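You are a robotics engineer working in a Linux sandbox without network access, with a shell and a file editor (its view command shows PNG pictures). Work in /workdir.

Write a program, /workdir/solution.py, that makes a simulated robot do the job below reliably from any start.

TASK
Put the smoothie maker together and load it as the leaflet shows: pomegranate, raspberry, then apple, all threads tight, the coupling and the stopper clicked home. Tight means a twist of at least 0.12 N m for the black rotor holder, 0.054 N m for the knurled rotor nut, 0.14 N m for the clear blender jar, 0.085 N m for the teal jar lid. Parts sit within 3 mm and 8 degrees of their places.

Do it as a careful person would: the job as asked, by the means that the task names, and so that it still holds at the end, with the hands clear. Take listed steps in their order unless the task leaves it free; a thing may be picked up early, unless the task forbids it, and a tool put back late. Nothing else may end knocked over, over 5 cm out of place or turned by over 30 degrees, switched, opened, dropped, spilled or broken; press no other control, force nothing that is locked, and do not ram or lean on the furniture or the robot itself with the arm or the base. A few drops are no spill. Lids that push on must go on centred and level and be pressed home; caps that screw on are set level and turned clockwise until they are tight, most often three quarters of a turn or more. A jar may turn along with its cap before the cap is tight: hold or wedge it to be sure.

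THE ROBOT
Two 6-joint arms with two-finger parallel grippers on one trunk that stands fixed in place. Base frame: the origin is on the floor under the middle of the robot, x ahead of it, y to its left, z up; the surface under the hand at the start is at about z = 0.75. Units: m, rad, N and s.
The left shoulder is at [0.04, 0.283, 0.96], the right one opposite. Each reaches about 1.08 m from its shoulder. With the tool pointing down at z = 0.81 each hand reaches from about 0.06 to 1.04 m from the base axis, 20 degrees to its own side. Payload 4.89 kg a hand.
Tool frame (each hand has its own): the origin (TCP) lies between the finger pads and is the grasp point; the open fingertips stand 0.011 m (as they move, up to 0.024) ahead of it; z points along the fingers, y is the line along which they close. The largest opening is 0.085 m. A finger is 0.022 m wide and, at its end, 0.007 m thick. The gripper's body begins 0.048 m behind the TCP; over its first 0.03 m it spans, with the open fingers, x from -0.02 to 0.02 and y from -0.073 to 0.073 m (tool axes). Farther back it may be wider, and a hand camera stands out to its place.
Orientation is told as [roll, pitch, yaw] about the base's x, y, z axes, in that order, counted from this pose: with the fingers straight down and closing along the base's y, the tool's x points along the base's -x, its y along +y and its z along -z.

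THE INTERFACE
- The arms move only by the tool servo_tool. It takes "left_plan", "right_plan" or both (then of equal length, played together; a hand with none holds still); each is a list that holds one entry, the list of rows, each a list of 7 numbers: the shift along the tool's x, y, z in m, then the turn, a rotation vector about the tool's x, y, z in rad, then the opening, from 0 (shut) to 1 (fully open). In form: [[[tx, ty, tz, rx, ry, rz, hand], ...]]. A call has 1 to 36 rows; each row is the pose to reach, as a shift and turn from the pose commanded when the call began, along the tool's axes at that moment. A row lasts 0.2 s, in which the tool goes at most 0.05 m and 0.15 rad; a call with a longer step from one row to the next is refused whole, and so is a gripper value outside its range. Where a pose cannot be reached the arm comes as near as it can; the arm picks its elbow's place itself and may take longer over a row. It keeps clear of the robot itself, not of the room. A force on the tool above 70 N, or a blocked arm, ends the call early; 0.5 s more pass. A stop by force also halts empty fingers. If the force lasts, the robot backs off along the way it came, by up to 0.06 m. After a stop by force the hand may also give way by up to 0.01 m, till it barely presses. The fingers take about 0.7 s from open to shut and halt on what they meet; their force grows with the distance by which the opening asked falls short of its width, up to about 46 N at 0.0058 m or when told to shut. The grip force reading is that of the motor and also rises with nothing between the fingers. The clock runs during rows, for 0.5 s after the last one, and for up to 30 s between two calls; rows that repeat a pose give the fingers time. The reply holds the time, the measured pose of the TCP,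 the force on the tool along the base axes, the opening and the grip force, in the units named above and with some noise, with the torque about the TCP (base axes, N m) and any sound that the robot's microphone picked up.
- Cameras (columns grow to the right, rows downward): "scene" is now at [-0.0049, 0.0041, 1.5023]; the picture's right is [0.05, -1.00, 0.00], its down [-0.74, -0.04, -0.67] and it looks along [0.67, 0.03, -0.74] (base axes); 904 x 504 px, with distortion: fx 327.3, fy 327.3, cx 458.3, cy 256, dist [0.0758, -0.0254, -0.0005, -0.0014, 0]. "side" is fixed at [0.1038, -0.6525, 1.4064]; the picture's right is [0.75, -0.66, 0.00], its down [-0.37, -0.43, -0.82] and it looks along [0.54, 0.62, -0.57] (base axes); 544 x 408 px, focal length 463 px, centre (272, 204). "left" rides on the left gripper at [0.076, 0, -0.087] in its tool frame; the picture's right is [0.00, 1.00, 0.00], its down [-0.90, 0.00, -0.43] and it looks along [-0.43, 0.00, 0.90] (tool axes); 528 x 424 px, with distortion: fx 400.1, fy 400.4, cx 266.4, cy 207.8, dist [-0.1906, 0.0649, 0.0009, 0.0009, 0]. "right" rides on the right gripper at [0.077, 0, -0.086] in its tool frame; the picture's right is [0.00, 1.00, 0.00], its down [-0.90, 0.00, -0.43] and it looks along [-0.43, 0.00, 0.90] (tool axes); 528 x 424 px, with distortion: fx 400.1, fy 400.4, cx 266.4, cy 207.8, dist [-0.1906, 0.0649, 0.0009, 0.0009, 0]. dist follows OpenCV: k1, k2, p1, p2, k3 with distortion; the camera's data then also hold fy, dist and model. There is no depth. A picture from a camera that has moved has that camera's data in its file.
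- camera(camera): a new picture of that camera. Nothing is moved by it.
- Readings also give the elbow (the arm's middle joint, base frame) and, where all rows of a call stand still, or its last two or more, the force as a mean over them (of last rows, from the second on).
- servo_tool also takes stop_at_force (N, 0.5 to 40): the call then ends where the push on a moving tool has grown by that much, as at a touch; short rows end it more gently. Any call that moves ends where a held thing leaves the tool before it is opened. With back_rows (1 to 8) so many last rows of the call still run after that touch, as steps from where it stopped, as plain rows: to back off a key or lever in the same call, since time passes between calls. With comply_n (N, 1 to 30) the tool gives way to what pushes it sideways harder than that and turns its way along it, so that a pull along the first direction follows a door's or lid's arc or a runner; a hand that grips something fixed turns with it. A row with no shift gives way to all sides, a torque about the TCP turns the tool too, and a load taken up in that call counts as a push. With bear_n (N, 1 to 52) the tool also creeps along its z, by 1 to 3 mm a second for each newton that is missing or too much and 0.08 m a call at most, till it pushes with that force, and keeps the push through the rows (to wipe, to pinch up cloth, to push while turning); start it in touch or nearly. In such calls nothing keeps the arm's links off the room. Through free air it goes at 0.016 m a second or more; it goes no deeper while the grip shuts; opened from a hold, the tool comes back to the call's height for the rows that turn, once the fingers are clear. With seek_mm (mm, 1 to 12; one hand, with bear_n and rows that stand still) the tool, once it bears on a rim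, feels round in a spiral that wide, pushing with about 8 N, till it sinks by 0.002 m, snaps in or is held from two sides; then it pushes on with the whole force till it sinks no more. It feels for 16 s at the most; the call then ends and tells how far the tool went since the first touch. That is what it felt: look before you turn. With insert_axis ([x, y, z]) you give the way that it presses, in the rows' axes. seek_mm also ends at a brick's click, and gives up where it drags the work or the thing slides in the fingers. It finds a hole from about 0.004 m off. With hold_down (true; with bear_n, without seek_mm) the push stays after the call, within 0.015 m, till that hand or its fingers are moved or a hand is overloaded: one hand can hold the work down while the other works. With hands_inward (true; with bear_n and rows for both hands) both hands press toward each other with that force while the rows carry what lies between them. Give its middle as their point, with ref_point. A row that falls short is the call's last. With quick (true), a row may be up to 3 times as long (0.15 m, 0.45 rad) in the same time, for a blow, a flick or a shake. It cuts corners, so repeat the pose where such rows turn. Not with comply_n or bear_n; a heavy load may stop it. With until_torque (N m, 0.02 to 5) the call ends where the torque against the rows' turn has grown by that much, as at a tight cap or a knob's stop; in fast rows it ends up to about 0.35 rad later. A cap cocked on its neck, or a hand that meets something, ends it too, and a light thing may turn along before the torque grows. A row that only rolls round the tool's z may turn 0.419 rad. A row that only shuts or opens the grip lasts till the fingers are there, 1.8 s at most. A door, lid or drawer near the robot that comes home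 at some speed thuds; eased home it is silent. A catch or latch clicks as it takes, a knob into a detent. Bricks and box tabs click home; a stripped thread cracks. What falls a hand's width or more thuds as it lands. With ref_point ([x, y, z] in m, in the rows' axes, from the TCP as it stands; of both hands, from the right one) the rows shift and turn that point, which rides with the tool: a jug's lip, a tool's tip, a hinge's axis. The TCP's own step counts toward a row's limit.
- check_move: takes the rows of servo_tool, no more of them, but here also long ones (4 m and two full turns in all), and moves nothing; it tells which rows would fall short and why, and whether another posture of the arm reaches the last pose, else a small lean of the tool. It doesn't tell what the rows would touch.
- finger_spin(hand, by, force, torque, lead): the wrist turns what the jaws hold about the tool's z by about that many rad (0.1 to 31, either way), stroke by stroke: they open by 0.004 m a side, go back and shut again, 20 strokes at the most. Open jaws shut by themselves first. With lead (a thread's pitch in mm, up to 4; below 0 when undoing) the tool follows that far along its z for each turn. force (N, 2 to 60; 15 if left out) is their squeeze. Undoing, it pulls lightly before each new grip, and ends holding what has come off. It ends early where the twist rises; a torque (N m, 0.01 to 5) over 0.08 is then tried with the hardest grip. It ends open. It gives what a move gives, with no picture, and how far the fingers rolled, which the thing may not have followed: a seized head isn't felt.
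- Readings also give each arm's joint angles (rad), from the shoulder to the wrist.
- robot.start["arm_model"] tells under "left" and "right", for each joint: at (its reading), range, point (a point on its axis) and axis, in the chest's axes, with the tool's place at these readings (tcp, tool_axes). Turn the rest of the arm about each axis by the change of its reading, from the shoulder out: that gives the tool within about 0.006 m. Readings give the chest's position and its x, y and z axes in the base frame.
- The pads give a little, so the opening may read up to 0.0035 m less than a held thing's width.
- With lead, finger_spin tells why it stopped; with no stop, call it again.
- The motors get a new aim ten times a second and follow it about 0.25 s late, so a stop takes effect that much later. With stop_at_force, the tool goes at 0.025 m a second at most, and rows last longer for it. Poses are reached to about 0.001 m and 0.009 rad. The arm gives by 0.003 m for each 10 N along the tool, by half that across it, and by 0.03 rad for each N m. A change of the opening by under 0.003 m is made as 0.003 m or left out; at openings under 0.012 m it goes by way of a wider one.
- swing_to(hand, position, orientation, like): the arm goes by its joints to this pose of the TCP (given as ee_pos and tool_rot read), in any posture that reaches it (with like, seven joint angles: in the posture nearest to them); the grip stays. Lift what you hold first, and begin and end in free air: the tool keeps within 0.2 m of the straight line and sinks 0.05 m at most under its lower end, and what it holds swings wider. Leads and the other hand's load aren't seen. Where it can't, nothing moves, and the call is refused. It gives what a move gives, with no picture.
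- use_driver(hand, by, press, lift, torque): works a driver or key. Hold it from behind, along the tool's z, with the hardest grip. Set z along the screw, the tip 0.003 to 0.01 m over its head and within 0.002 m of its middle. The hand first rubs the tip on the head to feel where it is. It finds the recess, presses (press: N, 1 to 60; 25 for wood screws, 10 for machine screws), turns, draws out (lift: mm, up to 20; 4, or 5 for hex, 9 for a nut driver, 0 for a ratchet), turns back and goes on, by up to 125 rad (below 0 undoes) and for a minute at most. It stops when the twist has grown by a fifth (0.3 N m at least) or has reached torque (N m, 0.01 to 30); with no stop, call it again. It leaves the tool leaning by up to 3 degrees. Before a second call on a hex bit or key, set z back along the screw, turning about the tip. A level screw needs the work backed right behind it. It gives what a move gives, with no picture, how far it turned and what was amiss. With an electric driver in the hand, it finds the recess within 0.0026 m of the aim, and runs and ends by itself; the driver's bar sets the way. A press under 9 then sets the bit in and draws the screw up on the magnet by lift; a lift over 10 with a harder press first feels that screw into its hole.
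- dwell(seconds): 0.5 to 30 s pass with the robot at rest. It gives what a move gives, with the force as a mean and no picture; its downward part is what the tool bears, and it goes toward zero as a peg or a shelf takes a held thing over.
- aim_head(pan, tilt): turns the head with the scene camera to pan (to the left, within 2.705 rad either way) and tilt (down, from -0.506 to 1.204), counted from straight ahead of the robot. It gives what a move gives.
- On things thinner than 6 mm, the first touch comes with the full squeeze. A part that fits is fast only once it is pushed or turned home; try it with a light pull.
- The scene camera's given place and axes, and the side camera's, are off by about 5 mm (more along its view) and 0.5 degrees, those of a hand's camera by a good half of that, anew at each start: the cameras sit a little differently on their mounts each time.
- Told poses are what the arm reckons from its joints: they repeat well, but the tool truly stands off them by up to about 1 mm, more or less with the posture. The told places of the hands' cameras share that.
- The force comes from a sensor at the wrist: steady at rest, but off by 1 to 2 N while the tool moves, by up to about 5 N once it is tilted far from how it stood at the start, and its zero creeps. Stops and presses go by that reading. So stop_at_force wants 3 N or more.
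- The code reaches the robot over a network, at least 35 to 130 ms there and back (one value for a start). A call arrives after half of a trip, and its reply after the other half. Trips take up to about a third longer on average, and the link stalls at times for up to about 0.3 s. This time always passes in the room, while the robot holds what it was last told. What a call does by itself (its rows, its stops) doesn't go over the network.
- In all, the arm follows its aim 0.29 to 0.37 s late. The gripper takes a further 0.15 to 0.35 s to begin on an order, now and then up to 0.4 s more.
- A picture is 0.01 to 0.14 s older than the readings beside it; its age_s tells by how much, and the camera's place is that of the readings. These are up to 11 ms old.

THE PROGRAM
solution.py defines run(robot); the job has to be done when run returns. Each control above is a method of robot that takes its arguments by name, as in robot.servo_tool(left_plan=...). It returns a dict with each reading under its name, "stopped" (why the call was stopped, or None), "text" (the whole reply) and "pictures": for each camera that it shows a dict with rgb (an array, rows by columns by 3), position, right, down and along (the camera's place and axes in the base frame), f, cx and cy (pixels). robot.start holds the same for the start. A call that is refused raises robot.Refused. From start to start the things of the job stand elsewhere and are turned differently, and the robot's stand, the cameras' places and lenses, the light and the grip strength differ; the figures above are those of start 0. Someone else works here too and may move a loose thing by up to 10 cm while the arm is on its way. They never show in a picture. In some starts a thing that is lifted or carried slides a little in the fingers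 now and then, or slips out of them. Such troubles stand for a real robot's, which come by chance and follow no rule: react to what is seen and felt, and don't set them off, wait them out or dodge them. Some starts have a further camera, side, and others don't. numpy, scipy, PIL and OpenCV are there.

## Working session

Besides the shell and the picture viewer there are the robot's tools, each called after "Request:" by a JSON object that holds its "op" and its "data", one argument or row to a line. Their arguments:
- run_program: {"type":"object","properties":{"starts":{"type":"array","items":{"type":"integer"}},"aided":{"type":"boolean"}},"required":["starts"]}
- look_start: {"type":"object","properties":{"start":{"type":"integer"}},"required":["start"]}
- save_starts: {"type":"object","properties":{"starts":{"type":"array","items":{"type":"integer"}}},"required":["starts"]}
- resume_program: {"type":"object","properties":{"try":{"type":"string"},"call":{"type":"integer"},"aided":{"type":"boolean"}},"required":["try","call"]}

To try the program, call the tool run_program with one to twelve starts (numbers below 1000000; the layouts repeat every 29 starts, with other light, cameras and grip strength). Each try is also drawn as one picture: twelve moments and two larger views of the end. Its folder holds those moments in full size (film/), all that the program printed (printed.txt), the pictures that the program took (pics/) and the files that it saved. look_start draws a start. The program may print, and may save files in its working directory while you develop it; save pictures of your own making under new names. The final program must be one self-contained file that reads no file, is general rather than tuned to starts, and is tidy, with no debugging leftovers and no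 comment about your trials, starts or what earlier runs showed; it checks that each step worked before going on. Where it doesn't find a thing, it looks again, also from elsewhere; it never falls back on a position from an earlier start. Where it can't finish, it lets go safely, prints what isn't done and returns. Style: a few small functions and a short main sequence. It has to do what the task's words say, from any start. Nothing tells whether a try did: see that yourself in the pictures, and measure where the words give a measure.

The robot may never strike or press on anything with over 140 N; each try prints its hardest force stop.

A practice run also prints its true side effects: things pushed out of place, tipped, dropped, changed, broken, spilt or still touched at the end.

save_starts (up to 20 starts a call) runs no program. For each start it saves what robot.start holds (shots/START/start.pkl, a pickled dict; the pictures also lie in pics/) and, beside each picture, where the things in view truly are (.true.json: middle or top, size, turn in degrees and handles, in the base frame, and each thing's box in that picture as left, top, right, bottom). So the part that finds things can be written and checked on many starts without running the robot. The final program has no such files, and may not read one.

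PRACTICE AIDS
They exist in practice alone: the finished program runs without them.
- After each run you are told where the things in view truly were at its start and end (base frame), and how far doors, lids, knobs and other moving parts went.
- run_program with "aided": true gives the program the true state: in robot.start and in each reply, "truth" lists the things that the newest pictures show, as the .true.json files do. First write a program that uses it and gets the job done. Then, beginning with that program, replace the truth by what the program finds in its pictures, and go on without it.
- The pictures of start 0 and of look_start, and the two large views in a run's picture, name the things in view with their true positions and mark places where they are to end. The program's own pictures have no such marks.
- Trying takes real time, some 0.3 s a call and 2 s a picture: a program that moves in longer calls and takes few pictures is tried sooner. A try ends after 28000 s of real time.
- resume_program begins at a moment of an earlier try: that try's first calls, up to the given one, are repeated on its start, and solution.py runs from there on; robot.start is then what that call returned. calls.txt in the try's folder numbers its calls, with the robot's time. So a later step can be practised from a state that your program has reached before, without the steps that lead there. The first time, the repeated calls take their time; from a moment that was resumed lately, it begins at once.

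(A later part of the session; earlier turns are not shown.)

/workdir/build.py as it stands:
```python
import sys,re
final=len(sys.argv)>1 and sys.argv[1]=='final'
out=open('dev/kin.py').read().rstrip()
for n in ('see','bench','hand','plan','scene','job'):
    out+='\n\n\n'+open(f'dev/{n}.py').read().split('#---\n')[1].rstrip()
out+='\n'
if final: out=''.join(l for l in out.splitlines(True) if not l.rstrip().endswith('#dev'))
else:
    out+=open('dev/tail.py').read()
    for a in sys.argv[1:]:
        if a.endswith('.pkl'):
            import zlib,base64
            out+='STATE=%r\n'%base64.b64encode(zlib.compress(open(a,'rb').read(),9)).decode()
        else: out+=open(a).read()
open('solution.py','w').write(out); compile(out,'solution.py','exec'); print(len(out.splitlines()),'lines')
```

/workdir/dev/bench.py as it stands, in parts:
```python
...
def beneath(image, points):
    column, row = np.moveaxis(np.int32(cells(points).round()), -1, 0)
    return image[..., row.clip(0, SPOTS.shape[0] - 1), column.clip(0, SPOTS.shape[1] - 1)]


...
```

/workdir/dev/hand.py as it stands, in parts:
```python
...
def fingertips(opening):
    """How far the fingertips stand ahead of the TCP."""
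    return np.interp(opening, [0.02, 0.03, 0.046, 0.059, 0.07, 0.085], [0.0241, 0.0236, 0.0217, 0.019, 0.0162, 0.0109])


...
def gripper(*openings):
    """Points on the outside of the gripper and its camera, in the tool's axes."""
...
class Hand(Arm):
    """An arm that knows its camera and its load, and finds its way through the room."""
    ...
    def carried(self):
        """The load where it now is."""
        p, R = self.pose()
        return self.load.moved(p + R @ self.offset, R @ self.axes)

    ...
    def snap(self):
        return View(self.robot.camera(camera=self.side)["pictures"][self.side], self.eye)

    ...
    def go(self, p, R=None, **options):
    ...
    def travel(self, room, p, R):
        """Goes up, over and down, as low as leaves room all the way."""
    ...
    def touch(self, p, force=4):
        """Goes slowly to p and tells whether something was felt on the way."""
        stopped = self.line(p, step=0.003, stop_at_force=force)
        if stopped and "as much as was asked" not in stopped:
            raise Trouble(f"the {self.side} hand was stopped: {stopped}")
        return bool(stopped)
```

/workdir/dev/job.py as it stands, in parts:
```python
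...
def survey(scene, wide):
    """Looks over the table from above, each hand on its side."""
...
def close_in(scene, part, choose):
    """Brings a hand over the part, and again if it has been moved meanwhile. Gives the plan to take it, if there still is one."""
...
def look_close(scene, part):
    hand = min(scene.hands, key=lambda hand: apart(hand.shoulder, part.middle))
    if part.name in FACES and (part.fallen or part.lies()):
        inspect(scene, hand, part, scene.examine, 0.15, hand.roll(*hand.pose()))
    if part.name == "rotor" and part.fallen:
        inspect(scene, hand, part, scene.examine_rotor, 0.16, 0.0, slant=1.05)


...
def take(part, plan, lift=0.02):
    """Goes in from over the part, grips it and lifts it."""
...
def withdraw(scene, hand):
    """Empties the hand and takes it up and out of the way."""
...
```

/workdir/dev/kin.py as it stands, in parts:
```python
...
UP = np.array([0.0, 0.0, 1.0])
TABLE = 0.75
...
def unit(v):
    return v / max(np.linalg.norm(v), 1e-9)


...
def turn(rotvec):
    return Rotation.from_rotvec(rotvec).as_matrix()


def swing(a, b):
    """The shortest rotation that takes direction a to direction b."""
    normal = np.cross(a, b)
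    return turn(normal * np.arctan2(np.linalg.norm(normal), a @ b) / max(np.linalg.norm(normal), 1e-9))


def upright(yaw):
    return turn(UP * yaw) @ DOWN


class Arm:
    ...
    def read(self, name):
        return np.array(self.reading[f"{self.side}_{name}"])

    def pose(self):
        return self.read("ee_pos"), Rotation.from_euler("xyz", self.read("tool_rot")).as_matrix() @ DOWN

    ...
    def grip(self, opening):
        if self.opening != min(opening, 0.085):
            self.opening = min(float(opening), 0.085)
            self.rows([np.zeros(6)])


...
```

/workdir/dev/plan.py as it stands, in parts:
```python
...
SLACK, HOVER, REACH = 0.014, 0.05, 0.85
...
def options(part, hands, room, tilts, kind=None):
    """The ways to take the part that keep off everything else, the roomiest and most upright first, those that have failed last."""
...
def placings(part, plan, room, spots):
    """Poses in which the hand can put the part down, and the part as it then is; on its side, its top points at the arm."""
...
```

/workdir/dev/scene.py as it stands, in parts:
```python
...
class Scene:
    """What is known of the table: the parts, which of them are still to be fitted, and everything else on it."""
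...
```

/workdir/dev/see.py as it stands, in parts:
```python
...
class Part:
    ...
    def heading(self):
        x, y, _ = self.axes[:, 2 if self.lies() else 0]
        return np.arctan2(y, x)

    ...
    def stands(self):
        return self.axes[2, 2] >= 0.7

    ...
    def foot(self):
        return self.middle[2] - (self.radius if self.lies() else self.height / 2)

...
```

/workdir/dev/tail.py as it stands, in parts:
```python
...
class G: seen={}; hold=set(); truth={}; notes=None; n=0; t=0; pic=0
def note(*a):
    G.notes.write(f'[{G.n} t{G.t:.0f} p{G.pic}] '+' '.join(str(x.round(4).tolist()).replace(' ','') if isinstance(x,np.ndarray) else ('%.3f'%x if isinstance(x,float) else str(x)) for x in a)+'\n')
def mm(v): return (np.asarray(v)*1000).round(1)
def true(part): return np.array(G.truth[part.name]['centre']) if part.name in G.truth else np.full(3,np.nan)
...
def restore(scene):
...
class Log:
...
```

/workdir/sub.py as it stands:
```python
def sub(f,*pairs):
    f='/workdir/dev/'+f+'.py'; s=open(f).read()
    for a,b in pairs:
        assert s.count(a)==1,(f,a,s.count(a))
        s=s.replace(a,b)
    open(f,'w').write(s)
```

```bash
cd /workdir; cat dev/kin.py dev/bench.py dev/hand.py; cat dev/x9.py
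```

```text
import collections
import contextlib
import copy
import functools
import itertools

import cv2
import numpy as np
from scipy import ndimage, optimize
from scipy.spatial.transform import Rotation

UP = np.array([0.0, 0.0, 1.0])
TABLE = 0.75
DOWN = np.diag([-1.0, 1.0, -1.0])
EYE = np.array([0.076, 0.0, -0.087])
GAZE = np.array([-0.30, 0.0, 0.954])


def unit(v):
    return v / max(np.linalg.norm(v), 1e-9)


def apart(a, b):
    return np.linalg.norm((a - b)[..., :2], axis=-1)


def turn(rotvec):
    return Rotation.from_rotvec(rotvec).as_matrix()


def swing(a, b):
    """The shortest rotation that takes direction a to direction b."""
    normal = np.cross(a, b)
    return turn(normal * np.arctan2(np.linalg.norm(normal), a @ b) / max(np.linalg.norm(normal), 1e-9))


def upright(yaw):
    return turn(UP * yaw) @ DOWN


class Arm:
    def __init__(self, robot, side):
        self.robot, self.side, self.reading = robot, side, robot.start
        self.sign = 1 if side == "left" else -1
        self.shoulder = np.array([0.06, 0.42 * self.sign, 0.96])
        self.opening, self.clicked, self.idle = 0.085, False, 0.0

    def read(self, name):
        return np.array(self.reading[f"{self.side}_{name}"])

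    def pose(self):
        return self.read("ee_pos"), Rotation.from_euler("xyz", self.read("tool_rot")).as_matrix() @ DOWN

    def posture(self, p, R):
        """Shoulder pan, wrist pitch, wrist yaw and wrist roll; and the corners of the arm from the flange to the forearm."""
        wrist = p - 0.242 * R[:, 2]
        x, y, _ = wrist - self.shoulder
        pan = np.arctan2(y, x) + np.arcsin(0.134 * self.sign / max(np.hypot(x, y), 0.14))
        ahead, across = np.array([[np.cos(pan), np.sin(pan), 0], [-np.sin(pan), np.cos(pan), 0]])
        pitch = np.arctan2(R[:, 2] @ ahead, -R[2, 2])
        link = np.cos(pitch) * ahead + np.sin(pitch) * UP
        angles = np.array([pan, pitch, np.arcsin(R[:, 2] @ across), np.arctan2(-R[:, 1] @ link, -R[:, 0] @ link)])
        return angles, np.array([p - 0.17 * R[:, 2], wrist, wrist - 0.1 * link, wrist - 0.1 * link + 0.134 * self.sign * across])

    def roll(self, p, R):
        return self.posture(p, R)[0][3]

    def reaches(self, p, R):
        angles, corners = self.posture(p, R)
        x, y, z = corners[3] - self.shoulder
        return (np.linalg.norm([x, y, max(z, 0)]) > 0.33 and np.linalg.norm([x, y, z]) < 0.808
                and all(np.abs(angles[1:]) < [1.2, 1.0, 2.95]) and corners[1] @ [0.6, self.sign, 0] > 0)

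    def links(self, p, R):
        corners = self.posture(p, R)[1]
        return np.vstack([np.linspace(corners[:3], corners[1:], 3).reshape(-1, 3), np.linspace(corners[3], self.shoulder, 9)[1:4]])

    @staticmethod
    def attitude(angles):
        pan, pitch, yaw, roll = angles
        return Rotation.from_euler("ZYX", [pan, -pitch, yaw]).as_matrix() @ upright(roll)

    def between(self, start, goal, step=0.04):
        """Poses along a straight line, with the wrist turning the way that its joints allow."""
        a, b = self.posture(*start)[0], self.posture(*goal)[0]
        n = int(max(np.linalg.norm(goal[0] - start[0]) / step, np.abs(b - a).sum() / 0.13)) + 1
        return [(start[0] + (goal[0] - start[0]) * k, self.attitude(a + (b - a) * k)) for k in np.arange(1, n + 1) / n]

    def rows(self, rows, **options):
        plan = [[float(x) for x in (*row, self.opening / 0.085)] for row in rows]
        self.reading = self.robot.servo_tool(**{f"{self.side}_plan": [plan]}, **options)
        self.clicked |= "snap" in self.reading["text"].partition("heard:")[2]
        return self.reading["stopped"]

    def torque(self):
        return self.read("wrist_torque")[2] - self.idle

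    def rest_torque(self):
        self.rows([np.zeros(6)] * 3)
        return self.torque()

    def tare(self):
        self.idle += np.mean([self.rest_torque() for _ in range(3)])

    def follow(self, poses, **options):
        for i in range(0, len(poses), 30):
            p0, R0 = self.pose()
            rows = [(*R0.T @ (p - p0), *Rotation.from_matrix(R0.T @ R).as_rotvec()) for p, R in poses[i:i + 30]]
            if self.rows(rows, **options):
                return self.reading["stopped"]

    def line(self, p, R=None, step=0.04, **options):
        start = self.pose()
        return self.follow(self.between(start, (p, start[1] if R is None else R), step), **options)

    def grip(self, opening):
        if self.opening != min(opening, 0.085):
            self.opening = min(float(opening), 0.085)
            self.rows([np.zeros(6)])


def gazes(eye, target):
    """Tool poses that put the hand's camera at eye with the target clear of the fingers."""
    for yaw in np.arange(0, 6.28, 0.26):
        R = swing(-UP, unit(target - eye)) @ upright(yaw) @ swing(GAZE, UP)
        yield eye - R @ EYE, R
from see import *
#---
CELL = 0.002
SPOTS = lattice(np.array([0.7, 0.0, TABLE]), (0.6, 0.8), CELL)


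def cells(points):
    """Column and row in the map for each point."""
    return (points[..., 1::-1] - SPOTS[0, 0, 1::-1]) / CELL


def beneath(image, points):
    column, row = np.moveaxis(np.int32(cells(points).round()), -1, 0)
    return image[..., row.clip(0, SPOTS.shape[0] - 1), column.clip(0, SPOTS.shape[1] - 1)]


def stamp(heights, things):
    heights = heights.copy()
    for solid in sorted((solid for thing in things for solid in thing.solids()), key=lambda solid: solid[:, 2].max()):
        np.maximum(heights, fill(np.zeros_like(heights), cells(solid), solid[:, 2].max() - TABLE), out=heights)
    return heights


def chart(views, things):
    """Where the table's top is, and how high everything stands on it that is no part of the job."""
    bare, odd, white = np.zeros((3, *SPOTS.shape[:2]), bool)
    for view in views:
        pixels = view.project(SPOTS)
        known = np.zeros(view.tones.shape[:2], np.float32)
        for solid in (solid for thing in things for solid in thing.solids()):
            fill(known, view.project(solid), 1)
        seen = view.shows(pixels, 2)
        unknown = seen & (sample(grow(known, 5), pixels) < 0.5)
        bare |= seen & (sample(view.likeness("wood"), pixels) > 0.5)
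        white |= unknown & (sample(view.likeness("white"), pixels) > 0.5)
        odd |= unknown
    wood = grow(np.uint8(bare), 5, cv2.MORPH_OPEN)
    top = grow(fill(np.zeros(bare.shape, np.float32), np.argwhere(wood)[:, ::-1], 1), 6, cv2.MORPH_ERODE) > 0
    clutter = grow(grow(np.uint8(top & odd & ~bare), 2, cv2.MORPH_CLOSE), 4, cv2.MORPH_OPEN) > 0
    # Wide white things are the leaflets, which lean back from their front edges.
    sheets = grow(grow(np.uint8(clutter & white), 8, cv2.MORPH_CLOSE), 14, cv2.MORPH_OPEN)
    slope = np.zeros(bare.shape, np.float32)
    for row in range(1, len(slope)):
        slope[row] = (slope[row - 1] + 2 * CELL) * ((sheets[row] > 0) | (slope[row - 1] > 0) & (wood[row] == 0))
    return top, np.maximum(np.float32(0.085) * (clutter & (grow(slope, 4) == 0)), cv2.dilate(slope.clip(0, 0.28), np.ones((9, 15))))


class Room:
    """Tells how well the arm, and what it holds, keep off everything on the table."""

    MARGINS = (0.002, 0.004, 0.008, 0.014)

    def __init__(self, heights):
        self.near = np.array([grow(heights + margin * (heights > 0.017), round(margin / CELL)) for margin in self.MARGINS])
        self.wide = cv2.dilate(heights, np.ones((51, 51)))

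    def margin(self, arm, poses, shape):
        """How many of the margins the shape, given in the tool's axes, keeps in all poses; -1 where the arm can't go."""
        if not all(arm.reaches(*pose) for pose in poses):
            return -1
        links = np.vstack([arm.links(*pose) for pose in poses])
        if (links[:, 2] < TABLE + 0.065 + beneath(self.wide, links)).any():
            return -1
        points = np.vstack([shape @ R.T + p for p, R in poses])
        return int((points[:, 2] > TABLE + beneath(self.near, points)).all(1).sum())
from bench import *
#---
class Trouble(Exception):
    """A step did not go as it should."""


def fingertips(opening):
    """How far the fingertips stand ahead of the TCP."""
    return np.interp(opening, [0.02, 0.03, 0.046, 0.059, 0.07, 0.085], [0.0241, 0.0236, 0.0217, 0.019, 0.0162, 0.0109])


@functools.lru_cache
def gripper(*openings):
    """Points on the outside of the gripper and its camera, in the tool's axes."""
    across = np.linspace(-0.02, 0.02, 5)
    points = [*itertools.product(np.linspace(-0.055, 0.11, 17), across, (-0.08, -0.1, -0.125)),
              *itertools.product(np.linspace(0.06, 0.11, 6), across, [-0.07]),
              *itertools.product(across, np.linspace(-0.04, 0.04, 9), [-0.048]), *drum(0.042, -0.078, -0.14), *drum(0.042, -0.095, -0.115)]
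    for opening, back in itertools.product(openings, np.arange(0, 0.076, 0.0075)):
        wide = np.interp(back, [0.035, 0.06], [0.011, 0.02])
        out = opening / 2 + np.interp(back, [0, 0.012, 0.032, 0.05, 0.075], [0.007, 0.012, 0.016, 0.035, 0.066 - 0.38 * opening])
        sides = np.outer((1, -1), np.linspace(opening / 2, out, 3)).flat
        points += itertools.product(np.linspace(-wide, wide, 4), sides, [fingertips(opening) - back])
    return np.array(points)


class Hand(Arm):
    """An arm that knows its camera and its load, and finds its way through the room."""

    def __init__(self, robot, side):
        super().__init__(robot, side)
        self.eye, self.load, self.offset, self.axes, self.sight = Eye(), None, np.zeros(3), np.eye(3), None
        self.rest = np.array([0.32, 0.62 * self.sign, 1.12]), upright(0)

    def shape(self):
        if self.load is None:
            return gripper(self.opening)
        return np.vstack([gripper(float(self.read("gripper_width"))), self.load.corners() @ self.axes.T + self.offset])

    def carried(self):
        """The load where it now is."""
        p, R = self.pose()
        return self.load.moved(p + R @ self.offset, R @ self.axes)

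    def holding(self, middle, axes):
        """The tool's pose that gives the load this place."""
        R = axes @ self.axes.T
        return middle - R @ self.offset, R

    def snap(self):
        return View(self.robot.camera(camera=self.side)["pictures"][self.side], self.eye)

    def take_up(self, part, p):
        """Notes how the part lies in the fingers, which have shut on it at p, and how it looks there."""
        p, R = np.append(p[:2], self.pose()[0][2]), self.pose()[1]
        self.load, self.offset, self.axes = part, R.T @ (part.middle - p), R.T @ part.axes
        view, points = self.snap(), part.corners() @ self.axes.T + self.offset
        clear = np.abs(np.abs(points[:, 1]) - self.read("gripper_width") / 2 - 0.004) > 0.007
        self.sight, self.clicked = (view, view.project(points[clear] @ R.T + p)), False

    def slid(self):
        view, pixels = self.sight
        drift = view.drift(self.snap(), pixels)
        held(self, "held %.1f" % drift)  #dev
        return drift > 5

    def plumb(self, p, roll):
        """The upright attitude over p with this roll of the wrist."""
        return self.attitude([self.posture(p, DOWN)[0][0], 0, 0, roll])

    def go(self, p, R=None, **options):
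        for allowed in (0.005, 0.02):
            stopped = self.line(p, R, **options)
            if stopped and (self.load or "left the tool" not in stopped):
                break
            if np.linalg.norm(self.pose()[0] - p) < allowed and not stopped:
                return
        raise Trouble(f"the {self.side} hand was stopped: {stopped or 'it fell short'}")

    def steady(self, p, R):
        """Goes to p and makes up for what the joints' friction leaves over."""
        for _ in range(6):
            self.go(p, R, step=0.01)
            if np.linalg.norm(self.pose()[0] - p) < 0.0003:
                return

    def raised(self, p, R, height):
        """The pose at another height, drawn toward an easy one as far as the reach asks."""
        above, easy = (np.append(p[:2], height), R), np.array([0.58, 0.36 * self.sign, height])
        poses = [above, *self.between(above, (easy, self.plumb(easy, 0.9 * self.roll(p, R))), 0.008)]
        return next((pose for pose in poses if self.reaches(*pose)), above)

    def travel(self, room, p, R):
        """Goes up, over and down, as low as leaves room all the way."""
        start, shape = self.pose(), self.shape()
        wanted = np.clip(min(room.margin(self, [pose], shape) for pose in (start, (p, R))), 0, 3)
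        hang = -min((shape @ attitude[2]).min() for attitude in (start[1], R))
        heights = np.arange(max(start[0][2], p[2], TABLE + 0.065 + hang), 1.26, 0.025)
        for least, height in itertools.product((wanted, min(wanted, 1)), heights):
            corners = [self.raised(*start, height), self.raised(p, R, height), (p, R)]
            up, over, down = (self.between(*leg, 0.015) for leg in zip([start] + corners, corners))
            if room.margin(self, [pose for pose in up[1:] if self.reaches(*pose)] + over + down, shape) >= least:
                for corner in corners[int(height < start[0][2] + 0.002):]:
                    self.go(*corner, step=0.02 if corner[0][2] < self.pose()[0][2] - 0.005 else 0.04)
                return
        raise Trouble(f"the {self.side} hand finds no way")

    def look(self, room, target, distance, roll, slant=0.0):
        """A picture of the target from above, as near to this slant as the arm can manage, with about this roll of the wrist."""
        shape = gripper(self.opening, 0.085)
        for inward in sorted(np.arange(-7, 14) * 0.15, key=lambda inward: abs(abs(inward) - slant) + 0.2 * (inward < 0)):
            eye = target + distance * unit(UP + inward * unit((self.shoulder - target) * [1, 1, 0]))
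            poses = [pose for pose in gazes(eye, target) if room.margin(self, [pose], shape) > 3]
            if poses:
                self.travel(room, *min(poses, key=lambda pose: abs(self.roll(*pose) - roll)))
                self.grip(0.085)
                return self.snap()
        raise Trouble(f"the {self.side} hand finds no place to look from")

    def touch(self, p, force=4):
        """Goes slowly to p and tells whether something was felt on the way."""
        stopped = self.line(p, step=0.003, stop_at_force=force)
        if stopped and "as much as was asked" not in stopped:
            raise Trouble(f"the {self.side} hand was stopped: {stopped}")
        return bool(stopped)

EXTRA=[0.2]; MODE=["static"]
def setting(part, plan):
    axis = part.axes[:, 2]
    side = unit(-plan.R[:, 2] * [1, 1, 0]) * (1 if axis[2] < 0 else -1)
    Q = swing(axis, unit(side + UP * EXTRA[0] * np.sign(-axis[2])))
    return Q, max(0.016, 0.001 - ((gripper(plan.width, plan.width + SLACK) @ plan.R.T + plan.p - part.middle) @ Q[2]).min())
def flip(scene, part):
    def choose(part):
        room, spots = scene.room(part), scene.spots(part)[:90:3]
        for plan in sorted(options(part, scene.hands, room, [0.62, -0.62]), key=lambda plan: plan.R[2, 0] > 0)[:30]:
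            for p, R, after in placings(part, plan, room, spots[:6]): return plan._replace(put=(p, R))
    plan = close_in(scene, part, choose)
    if plan is None: return note("NO PLAN", EXTRA[0])
    hand, (p, R) = plan.hand, plan.put
    def see(tag): hand.snap(); note("SEE", tag, tilt(part), mm(true(part) - [p[0], p[1], TABLE]), "seen", G.seen["rotor"] == G.n, "h %.1f" % (1000 * (hand.pose()[0] + R @ hand.offset)[2] - 750))
    take(part, plan); hand.travel(scene.room(), p + UP * 0.02, R)
    hand.touch(p - UP * 0.012); see("down")
    q = hand.pose()[0]; middle = hand.carried().middle; hand.load = None
    if MODE[0] == "static":
        hand.grip(0.04); hand.go(q - R[:, 2] * .05)
    else:
        back = -unit(R[:, 2] * [1, 1, 0]) * MODE[0]
        rows = [[*R.T @ (back * k + UP * 0.001), 0, 0, 0, 0.47 * (k > 1)] for k in range(1, 6)]
        hand.reading = hand.robot.servo_tool(**{hand.side + "_plan": [[[float(x) for x in r] for r in rows]]}); hand.opening = 0.04
        hand.go(hand.pose()[0] - R[:, 2] * .05); middle = middle + back * 2
    see("after")
    part.middle, part.axes, part.fallen = np.append(middle[:2], TABLE + .005), np.eye(3), True; look_close(scene, part)
    note("FLIP", MODE[0], "extra", EXTRA[0], "tool tilt %.0f" % np.degrees(np.arccos(-plan.put[1][2, 2])), "now", tilt(part), part.stands())
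def run(robot):
    robot = Log(robot); scene = Scene([Hand(robot, side) for side in ("left", "right")])
    restore(scene); part = scene.parts["rotor"]; part.fallen = True
    for hand in scene.hands: withdraw(scene, hand)
    survey(scene, False); look_close(scene, part)
    for extra, MODE[0] in ((0.19, "static"), (0.24, "static"), (0.1, 0.01), (0.1, 0.02), (0.1, 0.01), (0.1, 0.02), (0.2, "static"), (0.2, 0.01)):
        try:
            EXTRA[0] = extra; flip(scene, part)
        except Trouble as e:
            note("TROUBLE", e); return
```

```bash
cd /workdir; cat dev/see.py
```

```text
from kin import *
#---
# Middle and half-width of each colour as (brightness, redness, yellowness), relative to the table's wood.
COLOURS = {
    "wood": ((-0.1, 0.0, 0.0), (1.0, 0.05, 0.13)),
    "timber": ((-0.2, 0.0, 0.14), (1.1, 0.075, 0.27)),
    "neutral": ((0.1, 0.0, -0.25), (0.9, 0.12, 0.12)),
    "white": ((0.4, 0.0, -0.24), (0.55, 0.12, 0.11)),
    "steel": ((-0.2, 0.0, -0.27), (0.9, 0.1, 0.13)),
    "black": ((-1.3, 0.0, -0.29), (0.85, 0.15, 0.17)),
    "glass": ((0.0, -0.1, -0.13), (0.8, 0.07, 0.14)),
    "orange": ((-0.4, 0.13, 0.65), (1.0, 0.3, 0.36)),
    "teal": ((-0.3, -0.8, -0.23), (1.2, 0.55, 0.25)),
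    "pink": ((-0.4, 1.15, -0.52), (0.7, 0.65, 0.3)),
    "red": ((-1.1, 0.95, -0.33), (0.65, 0.6, 0.25)),
    "cream": ((0.1, -0.1, 0.03), (0.7, 0.06, 0.2)),
}
# Radius and height of the round edges by which a fitted part shows where the machine's axis is.
RIMS = {"holder": [(0.008, 0.038), (0.025, 0.038), (0.0294, 0.025)], "ring": [(0.0294, 0.005), (0.025, 0.0135), (0.008, 0.0135)],
        "jar": [(0.0294, 0.122), (0.0255, 0.122)], "lid": [(0.0295, 0.021), (0.0095, 0.021)]}
# For the parts whose outline doesn't tell which way up they are: the radius of a circle that is plain on one face and marked
# on the other, the least contrast of the marking, and whether that is on the top (bits of fruit) or below (a bore, a step).
FACES = {"coupling": (0.004, 0.5, False), "nut": (0.003, 0.2, False), "lid": (0.019, 0.11, False), "stopper": (0.0093, 0.05, False),
         "pomegranate": (0.01, 0.125, True), "raspberry": (0.01, 0.07, True), "apple": (0.01, 0.04, True)}
OVER = np.diag([1.0, -1.0, -1.0])


def drum(radius, low, high):
    angle = np.arange(32) * np.pi / 16
    return np.array([(radius * np.cos(a), radius * np.sin(a), z) for a in angle for z in (low, high)])


def block(x, y, low, high):
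    return np.array(list(itertools.product((-x, x), (-y, y), (low, high))))


def spokes(*ends):
    """Four thin bars in a cross, each running between two (radius, height)."""
    bar = np.array([(r, y, z + dz) for r, z in ends for y in (-0.0013, 0.0013) for dz in (-0.0013, 0.0013)])
    return [("steel", bar @ turn(UP * k * np.pi / 2)) for k in range(4)]


def housing():
    corners = drum(0.026, 0.0, 0.064)
    return corners + np.sign(corners.round(6)) * [1, 1, 0] * (0.029 - 0.09 * corners[:, 2:])


class Part:
    """A thing on the table: convex pieces of known colour, and where its middle is and how it lies."""

    def __init__(self, name, pieces, top=None, turns=1, floors=(0.0,), leans=(np.pi / 2,), lone=False):
        corners = np.vstack([points for _, points in pieces])
        self.name, self.turns, self.floors, self.leans, self.lone = name, turns, floors, leans, lone
        self.radius, self.height = corners[:, 1].max(), corners[:, 2].max()
        self.pieces, self.top = ([(colour, points - UP * self.height / 2) for colour, points in p] for p in (pieces, top or pieces))
        self.score, self.middle, self.axes, self.fallen, self.missed = 0.0, None, np.eye(3), False, []

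    def solids(self):
        return [points @ self.axes.T + self.middle for colour, points in self.pieces if colour]

    def moved(self, middle, axes):
        twin = copy.copy(self)
        twin.middle, twin.axes = middle, axes
        return twin

    def heading(self):
        x, y, _ = self.axes[:, 2 if self.lies() else 0]
        return np.arctan2(y, x)

    def corners(self):
        return np.vstack([points for _, points in self.pieces])

    def outside(self, points):
        """How far the points lie outside its outline, seen from above."""
        ways = turn(UP * self.heading()) @ drum(1, 0, 0)[::4].T
        return ((points - self.middle) @ ways - (self.corners() @ self.axes.T @ ways).max(0)).max(-1)

    def lies(self):
        return abs(self.axes[2, 2]) < 0.7

    def stands(self):
        return self.axes[2, 2] >= 0.7

    def topples(self):
        """Whether it is on its edge, from where it falls onto its foot, as the rotor does."""
        return self.lies() and not self.leans

    def foot(self):
        return self.middle[2] - (self.radius if self.lies() else self.height / 2)

    def rests(self, lying):
        """The attitudes and the heights of the middle in which it can come to rest."""
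        if lying:
            return [turn(UP * k * np.pi / 12) @ turn([0, lean, 0]) for lean in self.leans for k in range(24)], [TABLE + self.radius]
        return [turn(UP * k * np.pi / 12) for k in range(self.turns)], [TABLE + floor + self.height / 2 for floor in self.floors]


def kit():
    puck, plate, stand = drum(0.023, 0, 0.026), (0.0, 0.007), (0.016, 0.007, 0.0)
    return {part.name: part for part in [
        Part("base", [("neutral", housing()), ("neutral", drum(0.035, 0.06, 0.076))], turns=6, leans=()),
        Part("coupling", [("orange", drum(0.0102, 0, 0.014))]),
        Part("holder", [("black", drum(0.0294, 0, 0.025)), ("black", drum(0.024, 0, 0.038)), ("black", drum(0.002, 0, 0.055))]),
        Part("ring", [("pink", drum(0.0294, 0, 0.005)), (None, drum(0.0228, 0.003, 0.003))], floors=stand, leans=()),
        Part("rotor", [("steel", drum(0.0065, 0, 0.01)), *spokes((0.005, 0.003), (0.012, 0.0035)), *spokes((0.012, 0.0035), (0.0195, 0.008))],
             turns=6, floors=stand, leans=(), lone=True),
        Part("nut", [("steel", drum(0.0104, 0, 0.012))], lone=True),
        Part("jar", [("teal", drum(0.0294, 0, 0.014)), ("glass", drum(0.0285, 0.014, 0.122))],
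             top=[("white", drum(0.0294, 0.118, 0.122)), (None, drum(0.0255, 0.121, 0.121))]),
        Part("pomegranate", [("red", puck)], floors=plate),
        Part("raspberry", [("pink", puck)], floors=plate),
        Part("apple", [("cream", puck)], floors=plate),
        Part("lid", [("teal", drum(0.0255, 0, 0.007)), ("teal", drum(0.0295, 0.007, 0.021))]),
        Part("stopper", [("white", drum(0.0095, 0, 0.007)), ("white", drum(0.0125, 0.007, 0.018))], leans=(np.pi / 2, 1.05), lone=True),
        Part("plate", [("white", block(0.12, 0.0425, 0, 0.007))], turns=12),
        Part("board", [("timber", block(0.088, 0.04, 0, 0.007))]),
        Part("rack", [("timber", drum(0.028, 0, 0.016)), ("timber", drum(0.022, 0, 0.022))]),
        Part("post", [("timber", drum(0.008, 0, 0.016))]),
    ]}


class Eye:
    """What is learnt about a hand's camera: how it sits on its mount, and how the table looks in it."""

    def __init__(self):
        self.mount, self.wood = np.zeros(6), np.zeros(3)

    def balance(self, views):
        tones = np.vstack([view.tones[::4, ::4].reshape(-1, 3) for view in views])
        self.wood = np.median(tones[(np.abs(tones - [5.0, 0.0, 0.32]) < [1.0, 0.15, 0.2]).all(1)], axis=0)


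class View:
    def __init__(self, picture, eye):
        self.eye, self.lens = eye, picture
        self.position = np.array(picture["position"])
        self.axes = np.array([picture["right"], picture["down"], picture["along"]])
        r, g, b = cv2.split(np.log(cv2.GaussianBlur(picture["rgb"].astype(np.float32), (0, 0), 0.8) + 8))
        self.tones = np.dstack([(r + g + b) / 3, r - g - 0.6 * (g - b), g - b])

    def project(self, points):
        q = (points - self.position) @ self.axes.T @ turn(self.eye.mount[3:]) - self.eye.mount[:3]
        xy = np.clip(q[..., :2] / np.maximum(q[..., 2:], 1e-3), -1.2, 1.2)
        k1, k2, p1, p2 = self.lens["dist"][:4]
        r2 = (xy ** 2).sum(-1, keepdims=True)
        xy = xy * (1 + k1 * r2 + k2 * r2 ** 2 + 2 * xy @ [[p2], [p1]]) + r2 * [p2, p1]
        return xy * [self.lens["f"], self.lens["fy"]] + [self.lens["cx"], self.lens["cy"]]

    def shows(self, pixels, margin=0):
        """Whether these pixels lie in the picture and clear of the open fingers."""
        rows, columns = self.tones.shape[:2]
        aside = np.abs(pixels[..., 0] - columns / 2) + margin
        low = pixels[..., 1] + margin
        return (aside < columns / 2) & (pixels[..., 1] > margin) & (low < np.where(aside < 125, rows, 270))

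    def likeness(self, colour, window=np.s_[:]):
        middle, width = np.float32(COLOURS[colour])
        off = (((self.tones[window] - np.float32(self.eye.wood) - middle) / width) ** 2).sum(-1)
        return 1 / (1 + off ** 3)

    def grain(self):
        """The run of the edges at each pixel, whichever of their sides is the brighter."""
        x, y = (cv2.Sobel(self.tones, -1, *order) for order in ((1, 0), (0, 1)))
        return np.dstack([(x * x - y * y).sum(-1), (2 * x * y).sum(-1)]) / ((x * x + y * y).sum(-1, keepdims=True) + 0.06)

    def drift(self, later, pixels):
        """By how many pixels the edges round these pixels have shifted in a later picture."""
        mask = np.zeros(self.tones.shape[:2], np.float32)
        for pixel in np.int32(pixels).tolist():
            cv2.circle(mask, pixel, 7, 1, -1)
        score = cv2.matchTemplate(later.grain(), (self.grain() * mask[..., None])[40:-40, 40:-40], cv2.TM_CCORR)
        return np.linalg.norm(np.subtract(np.unravel_index(score.argmax(), score.shape), 40))

    def contrast(self, centres, radius):
        """How much the picture changes across level circles, at points all round each."""
        circles = (centres + drum(radius + gap, 0, 0)[::2] for gap in (-0.0005, 0.0005))
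        inner, outer = (cv2.remap(self.tones, np.float32(self.project(circle)), None, cv2.INTER_LINEAR) for circle in circles)
        return np.linalg.norm(outer - inner, axis=-1)

    def stencils(self, pieces, centre):
        """The outline of the pieces per colour, about their centre: positive inside, negative just outside."""
        pieces = [(colour, self.project(points + centre) - self.project(centre)) for colour, points in pieces]
        band = int(1.6 / np.linalg.norm(centre - self.position)) + 2
        half = int(min(max(np.abs(outline).max() for _, outline in pieces), 250)) + band + 2
        masks = {colour: np.zeros((2 * half + 1,) * 2, np.uint8) for colour, _ in pieces if colour}
        for colour, outline in pieces:
            fill(masks[colour or pieces[0][0]], outline + half, 255 if colour else 0)
        for colour, mask in masks.items():
            inside = np.float32(mask) / 255
            around = grow(inside, band) - inside
            yield colour, cv2.GaussianBlur(inside / max(inside.sum(), 1) - around / max(around.sum(), 1), (0, 0), 1.2)

    def agreement(self, part, spots, axes, typical):
        """How well the picture shows the part with its middle at each spot, and whether it could show it."""
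        facing = axes[:, 2] @ unit(self.position - typical) > 0.7
        pieces = [(colour, points @ axes.T) for colour, points in (part.top if facing else part.pieces)]
        rise = UP * pieces[0][1][:, 2].mean()
        pixels = self.project(spots + rise)
        seen = self.shows(pixels, min(250 * part.radius / np.linalg.norm(typical - self.position), 30))
        if not seen.any():
            return np.zeros(seen.shape), seen
        stencils = list(self.stencils([(colour, points - rise) for colour, points in pieces], typical + rise))
        half = len(stencils[0][1]) // 2 + 2
        left, top, right, bottom = np.int32([*np.maximum(pixels[seen].min(0) - half, 0), *pixels[seen].max(0) + half])
        window = np.s_[top:bottom, left:right]
        score = np.mean([cv2.filter2D(self.likeness(colour, window), -1, stencil) for colour, stencil in stencils], 0)
        if part.lone and typical[2] < TABLE + 0.025:
            score = np.sqrt(score.clip(0) * cv2.filter2D(self.likeness("timber", window), -1, -stencils[0][1]).clip(0))
        return sample(score, pixels - [left, top]) * seen, seen


def fill(image, points, value):
    smooth = cv2.LINE_AA if image.dtype == np.uint8 else cv2.LINE_8
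    return cv2.fillConvexPoly(image, cv2.convexHull(np.int32(np.round(points * 16))), value, smooth, 4)


def grow(image, radius, how=cv2.MORPH_DILATE):
    return cv2.morphologyEx(image, how, cv2.getStructuringElement(cv2.MORPH_ELLIPSE, (2 * radius + 1,) * 2))


def sample(image, pixels):
    return ndimage.map_coordinates(image, [pixels[..., 1], pixels[..., 0]], order=1)


def lattice(middle, reach, step):
    x, y = (np.arange(-r, r + step / 2, step) for r in np.broadcast_to(reach, 2))
    return middle + np.stack(np.meshgrid(x, y, 0.0, indexing="ij"), -1)[:, :, 0]


def evidence(part, views, spots, axes, typical=None):
    """The mean agreement of the views that could show the part; what few of many views cover counts less."""
    scores, seen = zip(*(view.agreement(part, spots, axes, np.append(view.position[:2], spots[0, 0, 2]) if typical is None else typical)
                         for view in views))
    return np.sum(scores, 0) / (np.sum(seen, 0) + (0.8 if len(views) > 4 else 1e-6))


def best(found):
    return max(found, key=lambda option: option[0])


def fit(part, views, guess, attitudes, reach=0.012):
    """The best score, middle and axes of the part near a guess."""
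    spots = lattice(guess, reach, reach / 40)
    scores = [evidence(part, views, spots, axes, guess) for axes in attitudes]
    return best((score.max(), spots.reshape(-1, 3)[score.argmax()], axes) for score, axes in zip(scores, attitudes))


def refine(part, views, guess, axes):
    """As fit, and with the turn about the vertical found to a degree or two where that matters."""
    score, guess, axes = fit(part, views, guess, [axes])
    for step in (0.09, 0.03) if part.turns > 1 or abs(axes[2, 2]) < 0.7 else ():
        score, guess, axes = fit(part, views, guess, [turn(UP * k * step) @ axes for k in (-1, 0, 1)], 0.008)
    return score, guess, axes


def trace(view, guess, rims):
    """How well, and with which centre near a guess, level circles of (radius, height over it) lie on the edges in the picture."""
    spots = lattice(guess, 0.01, 0.0004).reshape(-1, 1, 3)
    score = np.mean([np.tanh(view.contrast(spots + UP * z, radius) / 0.25).mean(-1) for radius, z in rims], 0)
    return score.max(), spots[score.argmax(), 0]


def upside_down(part, view):
    radius, least, on_top = FACES[part.name]
    spots = lattice(part.middle + UP * part.height / 2, 0.002, 0.0004).reshape(-1, 1, 3)
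    note("face", part.name, "%.3f" % np.median(view.contrast(spots, radius), -1).max(), least)  #dev
    return (np.median(view.contrast(spots, radius), -1).max() > least) != on_top


def search(part, views, lying, taken=(), around=None):
    """The best score, middle and axes of the part around a place, or anywhere on the table, away from the things taken."""
    attitudes, heights = part.rests(lying)
    found = []
    for z in heights if around is None else around[2:]:
        spots = lattice(np.array([0.75, 0.0, z]), (0.45, 0.7), 0.004) if around is None else lattice(around, 0.12, 0.003)
        score = np.max([evidence(part, views, spots, axes) for axes in attitudes[::2]], 0)
        for other in taken:
            score[other.outside(spots) < 0.008] = 0
        peaks = np.flatnonzero(score == ndimage.maximum_filter(score, 13))
        found += [fit(part, views, guess, attitudes) for guess in spots.reshape(-1, 3)[peaks[np.argsort(-score.flat[peaks])[:3]]]]
    return refine(part, views, *best(found)[1:])


def calibrate(eyes, sightings):
    """Finds how the cameras sit on their mounts from (part, views) pairs: all views must put a part in one place."""
    marks = []
    for k, (part, views) in enumerate(sightings):
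        for view in views:
            score, middle, _ = fit(part, [view], part.middle, [part.axes], 0.016)
            marks += [(k, view, view.project(middle))] * int(score > 0.35)
    places = np.array([part.middle for part, _ in sightings])
    loose = np.array([[0.05, 0.05, 0.004 if len(part.floors) > 1 else 0.0003] for part, _ in sightings])
    spread = np.concatenate([np.tile(np.repeat([0.003, 0.006], 3), len(eyes)), loose.ravel()])

    def misses(x):
        values = x * spread
        for eye, mount in zip(eyes, values[:6 * len(eyes)].reshape(-1, 6)):
            eye.mount = mount
        shifted = places + values[6 * len(eyes):].reshape(-1, 3)
        return np.concatenate([x] + [(view.project(shifted[k]) - pixel) / 0.7 for k, view, pixel in marks])

    misses(optimize.least_squares(misses, np.zeros(len(spread)), loss="soft_l1").x)
```

```bash
cd /workdir; cat sub.py; cat dev/tail.py | head -120; cat nn.sh; cat > /tmp/e.py <<'E'
from sub import sub
sub('bench',("links[:, 2] < TABLE + 0.065 + beneath(self.wide, links)","links[:, 2] < TABLE + np.maximum(0.065 + beneath(self.wide, links), 0.095)"))
E
PYTHONPATH=. python3 /tmp/e.py; grep -n "0.095" dev/bench.py; cat dev/sim.py | head -120
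```

```text
def sub(f,*pairs):
    f='/workdir/dev/'+f+'.py'; s=open(f).read()
    for a,b in pairs:
        assert s.count(a)==1,(f,a,s.count(a))
        s=s.replace(a,b)
    open(f,'w').write(s)


# ---- development only ----
KEY={'base':'motor base','ring':'sealing ring','rotor':'steel rotor','pomegranate':'pomegranate puck','raspberry':'raspberry puck','apple':'apple puck','coupling':'coupling','holder':'holder','nut':'rotor nut','jar':'blender jar','lid':'jar lid','stopper':'stopper','plate':'white plate','board':'drying board'}
class G: seen={}; hold=set(); truth={}; notes=None; n=0; t=0; pic=0
def note(*a):
    G.notes.write(f'[{G.n} t{G.t:.0f} p{G.pic}] '+' '.join(str(x.round(4).tolist()).replace(' ','') if isinstance(x,np.ndarray) else ('%.3f'%x if isinstance(x,float) else str(x)) for x in a)+'\n')
def mm(v): return (np.asarray(v)*1000).round(1)
def true(part): return np.array(G.truth[part.name]['centre']) if part.name in G.truth else np.full(3,np.nan)
def tilt(part): return G.truth.get(part.name,{}).get('tilt')
def err(part,middle): return 'e'+str(mm(middle-true(part)).tolist()).replace(' ','') if part.name in G.truth else ''
def said(rep): return [l[:170] for l in rep['text'].split('\n') if not l.startswith(('left','right','chest','head','t:'))] or ''
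def extra(hand): return said(hand.reading)
def done(scene,part): note('DONE',part and part.name); save(scene); G.hold={p.name for p in scene.stack()[1:]}
def held(hand,tag):
    p,R=hand.pose(); note(tag,hand.load.name,'true',mm(R.T@(true(hand.load)-p)-hand.offset),'tilt',tilt(hand.load),'w',hand.read('gripper_width'))
STATE=None
def restore(scene):
    import pickle,zlib,base64
    if not STATE or scene.tuned: return False
    scene.tuned=scene.sightings=True
    d=pickle.loads(zlib.decompress(base64.b64decode(STATE))); G.n,G.pic,G.truth=d['n'],0,d['truth']
    for h,e,o in zip(scene.hands,d['eyes'],d['openings']): (h.eye.mount,h.eye.wood),h.opening=e,o
    for n,(s,m,a) in d['parts'].items(): scene.parts[n].score,scene.parts[n].middle,scene.parts[n].axes=s,m,a
    scene.top,scene.clutter,scene.todo,scene.shifted=d['top'],d['clutter'],d['todo'],d['shifted']
    for h in scene.hands: h.reading=h.robot.dwell(seconds=0.5)
    return True
class Log:
    def __init__(s,r): s._r=r; s.start=r.start; s.Refused=r.Refused; s.f=open('log.txt','w',buffering=1); G.notes=open('notes.txt','w',buffering=1); G.truth={}; G.n=0; G.pic=0
    def __getattr__(s,name):
        fn=getattr(s._r,name)
        def call(**kw):
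            rep=fn(**kw); G.n+=1; G.pic+=name=='camera'
            for t in rep.get('truth') or []:
                for k,n in KEY.items():
                    if n in t['name']:
                        if k in G.truth and k not in G.hold and np.linalg.norm(np.subtract(t['centre'],G.truth[k]['centre']))>0.0016: note('MOVED',k,mm(np.subtract(t['centre'],G.truth[k]['centre'])),'tilt',t['tilt'],'last seen',G.seen.get(k),'at',t['centre'])
                        G.truth[k]=t; G.seen[k]=G.n
            hs=[h for h in ('left','right') if h+'_plan' in kw or kw.get('hand')==h]
            o=' '.join(f'{k}={v}' for k,v in kw.items() if not k.endswith('_plan') and k!='ref_point')
            ln=f'{G.n} {name[:6]} {o} '
            if 't' in rep:
                G.t=rep['t']; ln+=f"t{rep['t']} "
                for h in hs:
                    if h+'_plan' in kw: ln+=f"n{len(kw[h+'_plan'][0])} g{kw[h+'_plan'][0][-1][6]*85:.0f} "
                    ln+=f"{h[0].upper()} {rep[h+'_ee_pos']} {rep[h+'_tool_rot']} F{rep[h+'_ft_force']} T{rep[h+'_wrist_torque']} w{rep[h+'_gripper_width']} ".replace(', ',',')
                ln+=str(said(rep))
                if 'heard' in rep['text'] or (rep['stopped'] and 'asked' not in rep['stopped']): note('>>',said(rep))
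            s.f.write(ln+'\n'); return rep
        return call
def dump(scene,trouble):
    import traceback
    note('TROUBLE',trouble,[f.name for f in traceback.extract_tb(trouble.__traceback__)][1:]); save(scene)
def save(scene):
    import pickle
    pickle.dump(dict(n=G.n,openings=[h.opening for h in scene.hands],parts={n:(p.score,p.middle,p.axes) for n,p in scene.parts.items()},top=scene.top,clutter=scene.clutter,todo=scene.todo,shifted=scene.shifted,truth=G.truth,eyes=[(h.eye.mount,h.eye.wood) for h in scene.hands],readings=[{k:v for k,v in h.reading.items() if k!='pictures'} for h in scene.hands]),open(f'scene{G.n}.pkl','wb'))
#!/bin/bash
# nn.sh run start pattern
grep -E "${3:-.}" runs/$1_start$2/notes.txt | grep -v -E "${4:-tighten}" | cut -c1-${5:-175}
62:        if (links[:, 2] < TABLE + np.maximum(0.065 + beneath(self.wide, links), 0.095)).any():
# offline planning stress test: python3 sim.py MODE SEED layouts...
import sys,time,traceback; sys.path.insert(0,'/workdir/dev')
import builtins; builtins.note=builtins.held=builtins.done=lambda *a:None; builtins.err=builtins.tilt=builtins.mm=lambda *a:np.zeros(3)
class G: hold=set()
builtins.G=G
from ld import *
import job as J, scene as S, hand as H
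rng=np.random.default_rng(int(sys.argv[2]))
def setpose(h,p,R):
    h.reading={h.side+'_ee_pos':p,h.side+'_tool_rot':Rotation.from_matrix(R@DOWN.T).as_euler('xyz'),h.side+'_gripper_width':h.w,h.side+'_wrist_torque':np.zeros(3),h.side+'_ft_force':np.zeros(3),'stopped':None,'text':''}
def rows(h,rows,**o):
    p,R=h.pose(); r=np.array(rows[-1]); h.w=max(h.opening,FITS[CUR[0].name].width-.001 if h.opening==0 else 0)
    setpose(h,p+R@r[:3]+rng.normal(0,.0002,3),R@turn(r[3:]+rng.normal(0,.002,3)))
Arm.rows=rows; Hand.snap=lambda h:None; Hand.slid=lambda h:False
def take_up(h,part,p):
    p,R=np.append(p[:2],h.pose()[0][2]),h.pose()[1]; h.load,h.offset,h.axes=part,R.T@(part.middle-p),R.T@part.axes
Hand.take_up=take_up
def touch(h,p,force=4):
    down=h.load is not None and p[2]<h.pose()[0][2]-.01
    h.line(p+UP*down*(.012+rng.uniform(-.004,.002)),step=.04); return down
Hand.touch=touch
CUR=[None]; LOG=[]
def locate(sc,part,view): sc.place(part,part.middle+rng.normal(0,.0007,3)*[1,1,0],part.axes); return True
Scene.locate=locate
def examine(sc,part,view): part.fallen=part.lies(); return True
Scene.examine=examine
J.fit=lambda part,views,g,a,r=0:(1,g,a[0])
_take=J.take
def take(part,plan,lift=.02):
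    CUR[0]=part; LOG.append('%s:%s%.0f/%d'%(part.name[:4],plan.hand.side[0],np.degrees(np.arcsin(np.hypot(*plan.R[:2,2]))),plan.margin) if plan.put or part.name=='base' else '.'); _take(part,plan,lift)
J.take=take
def free_spot(sc,part,around,reach):
    space=ndimage.distance_transform_edt(sc.top&(sc.heights(part)==0))*CELL
    for _ in range(400):
        a=rng.uniform(0,6.28); q=around+np.array([np.cos(a),np.sin(a),0])*reach*rng.uniform(.2,1)
        if beneath(space,q)>(max(part.radius,part.height/2) if part.lies() else part.radius)*(1.3 if part.name=='base' else 1)+.004: return q
    return part.middle
def trial(f,mode):
    sc,_=load(f); LOG.clear()
    for h in sc.hands: h.w=.085; setpose(h,*h.rest)
    for p in sc.parts.values(): p.middle=p.middle+rng.normal(0,.0005,3)*[1,1,0]
    k=rng.integers(11); victim=sc.parts[ORDER[k]] if mode!='b' else sc.base; what=''
    def ready(): J.draw_nearer(sc); J.make_room(sc,sc.loose())
    try:
        ready()
        for i,part in enumerate(sc.loose()):
            if i==k and mode in 'mfb':
                if mode=='f':
                    u=rng.uniform(); victim.fallen=True
                    if u<.5 and victim.leans: victim.axes=turn(UP*rng.uniform(0,6.28))@turn([0,np.pi/2,0])
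                    elif u<.7 and victim.name in FACES: victim.axes=victim.axes@OVER
                    victim.middle=np.append(free_spot(sc,victim,sc.base.middle+(victim.middle-sc.base.middle)*rng.uniform(),.1)[:2],TABLE+(victim.radius if victim.lies() else victim.height/2))
                else: victim.middle=np.append(free_spot(sc,victim,victim.middle,.1)[:2],victim.middle[2])
                sc.settle(); LOG.append('[%s %s %s]'%(victim.name[:4],'SLI'[int(victim.lies())+2*(victim.axes[2,2]<-.7)],victim.middle[:2].round(2)))
                if mode=='f':
                    for h in sc.hands: J.withdraw(sc,h)
                    ready()
            hand=J.fetch(sc,part); p,R=J.aim(sc,hand,part); hand.go(p+UP*sc.clearance(part),R); hand.go(p+UP*FITS[part.name].rest,R)
            if not all(hand.reaches(p+UP*z,hand.plumb(p,r)) for z in (FITS[part.name].rest,sc.clearance(part)) for r in STROKE): LOG.append('!far')
            J.let_go(hand,sc.seat(part)); sc.todo.remove(part.name)
        return True
    except Trouble as e:
        LOG.append('FAIL %s %s'%(e,[x.name for x in traceback.extract_tb(e.__traceback__)][1:])); pickle.dump(sc,open('/tmp/fail_%s_%s_%s.pkl'%(f.split('/')[-1][:-4],mode,sys.argv[2]),'wb'))
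if __name__=='__main__':
    import glob
    for f in [f'/workdir/lay/{a}.pkl' for a in sys.argv[3:]] or sorted(glob.glob('/workdir/lay/*.pkl')):
        t=time.time(); ok=trial(f,sys.argv[1]); print(f.split('/')[-1][:-4],'%.0fs'%(time.time()-t),' '.join(LOG).replace('. ','.'),flush=True)
```

```bash
cd /workdir; cat > dev/x10.py <<'E'

EXTRA=[0.0]
def grips(hand, part):
    return 0.011 < hand.read("gripper_width") < 0.043
def tip_grasps(rotor, tilts):
    for tilt, k in itertools.product(tilts, range(4)):
        R = upright(rotor.heading() + k * np.pi / 2) @ turn([0, tilt, 0])
        corner = np.append(rotor.middle[:2], rotor.foot() + 0.0005)
        yield corner - R[:, 2] * fingertips(0.038) + R[:, 0] * np.copysign(0.011, R[2, 0]), R, 0.038
def setting(part, plan):
    axis = part.axes[:, 2]
    side = unit(-plan.R[:, 2] * [1, 1, 0]) * (1 if axis[2] < 0 else -1)
    Q = swing(axis, unit(side + UP * EXTRA[0] * np.sign(-axis[2])))
    return Q, max(0.0195, 0.001 - ((gripper(plan.width, plan.width + SLACK) @ plan.R.T + plan.p - part.middle) @ Q[2]).min())
def flip(scene, part):
    def choose(part):
        room, spots = scene.room(part), scene.spots(part)[:90:3]
        for plan in sorted(options(part, scene.hands, room, [0.78, -0.78], tip_grasps), key=lambda plan: plan.R[2, 0] > 0)[:30]:
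            for p, R, after in placings(part, plan, room, spots[:6]): return plan._replace(put=(p, R))
    plan = close_in(scene, part, choose)
    if plan is None: return note("NO PLAN", EXTRA[0])
    hand, (p, R) = plan.hand, plan.put
    def see(tag): hand.snap(); note("SEE", tag, tilt(part), mm(true(part) - [p[0], p[1], TABLE]), "seen", G.seen["rotor"] == G.n, "h %.1f" % (1000 * (hand.pose()[0] + R @ hand.offset)[2] - 750), hand.read("gripper_width"))
    take(part, plan); see("lifted"); hand.travel(scene.room(), p + UP * 0.02, R)
    hand.touch(p - UP * 0.012); see("down")
    q = hand.pose()[0]; middle = hand.carried().middle; hand.load = None
    hand.grip(0.052); see("open"); hand.go(q - R[:, 2] * .05)
    see("after")
    part.middle, part.axes, part.fallen = np.append(middle[:2], TABLE + .005), np.eye(3), True; look_close(scene, part)
    note("FLIP", "extra", EXTRA[0], "tool tilt %.0f" % np.degrees(np.arccos(-plan.put[1][2, 2])), "now", tilt(part), part.stands())
def run(robot):
    robot = Log(robot); scene = Scene([Hand(robot, side) for side in ("left", "right")])
    restore(scene); part = scene.parts["rotor"]; part.fallen = True
    for hand in scene.hands: withdraw(scene, hand)
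    survey(scene, False); look_close(scene, part)
    for extra in (0.05, 0.15, 0.1, 0.2):
        try:
            EXTRA[0] = 0.3 if part.stands() else extra; flip(scene, part)
        except Trouble as e:
            note("TROUBLE", e); return
E
python3 build.py runs/071_start308/scene543.pkl dev/x10.py
```

```text
1513 lines
```

Request:
{"op": "resume_program", "data": {
  "try": "070_start308",
  "call": 364,
  "aided": true
}}

```text
start 308: the program ran to its end; ended at 906 s after 118 calls; force stops 0; side effects: none; picture: runs/077_start308/film.png
truly, at the start (base frame, m): white motor base middle [0.765, 0.018, 0.788], turned 0.0 degrees; pink sealing ring middle [0.615, 0.159, 0.768], turned -90.0 degrees; steel rotor middle [0.706, 0.158, 0.771], turned -90.0 degrees; frozen pomegranate puck middle [0.771, -0.094, 0.763], turned -144.0 degrees; frozen raspberry puck middle [0.6, 0.003, 0.763], turned -80.0 degrees; frozen apple puck middle [0.675, -0.108, 0.763], turned 154.0 degrees; orange drive coupling middle [0.584, -0.117, 0.757], turned -135.0 degrees; black rotor holder middle [0.497, 0.11, 0.777], turned -13.0 degrees; knurled rotor nut middle [0.658, -0.035, 0.756], turned 46.0 degrees; clear blender jar middle [0.898, 0.134, 0.779], turned -92.0 degrees; teal jar lid middle [0.464, 0.009, 0.76], turned -89.0 degrees; white stopper middle [0.513, -0.065, 0.759], turned 47.0 degrees; small drying board middle [0.658, 0.159, 0.76], turned -90.0 degrees; long white plate middle [0.7, -0.23, 0.753], turned -90.0 degrees; red bottle cap middle [0.58, -0.395, 0.758], turned -90.0 degrees; pink bottle cap middle [0.645, -0.395, 0.758], turned -90.0 degrees
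truly, at the end (base frame, m):
```

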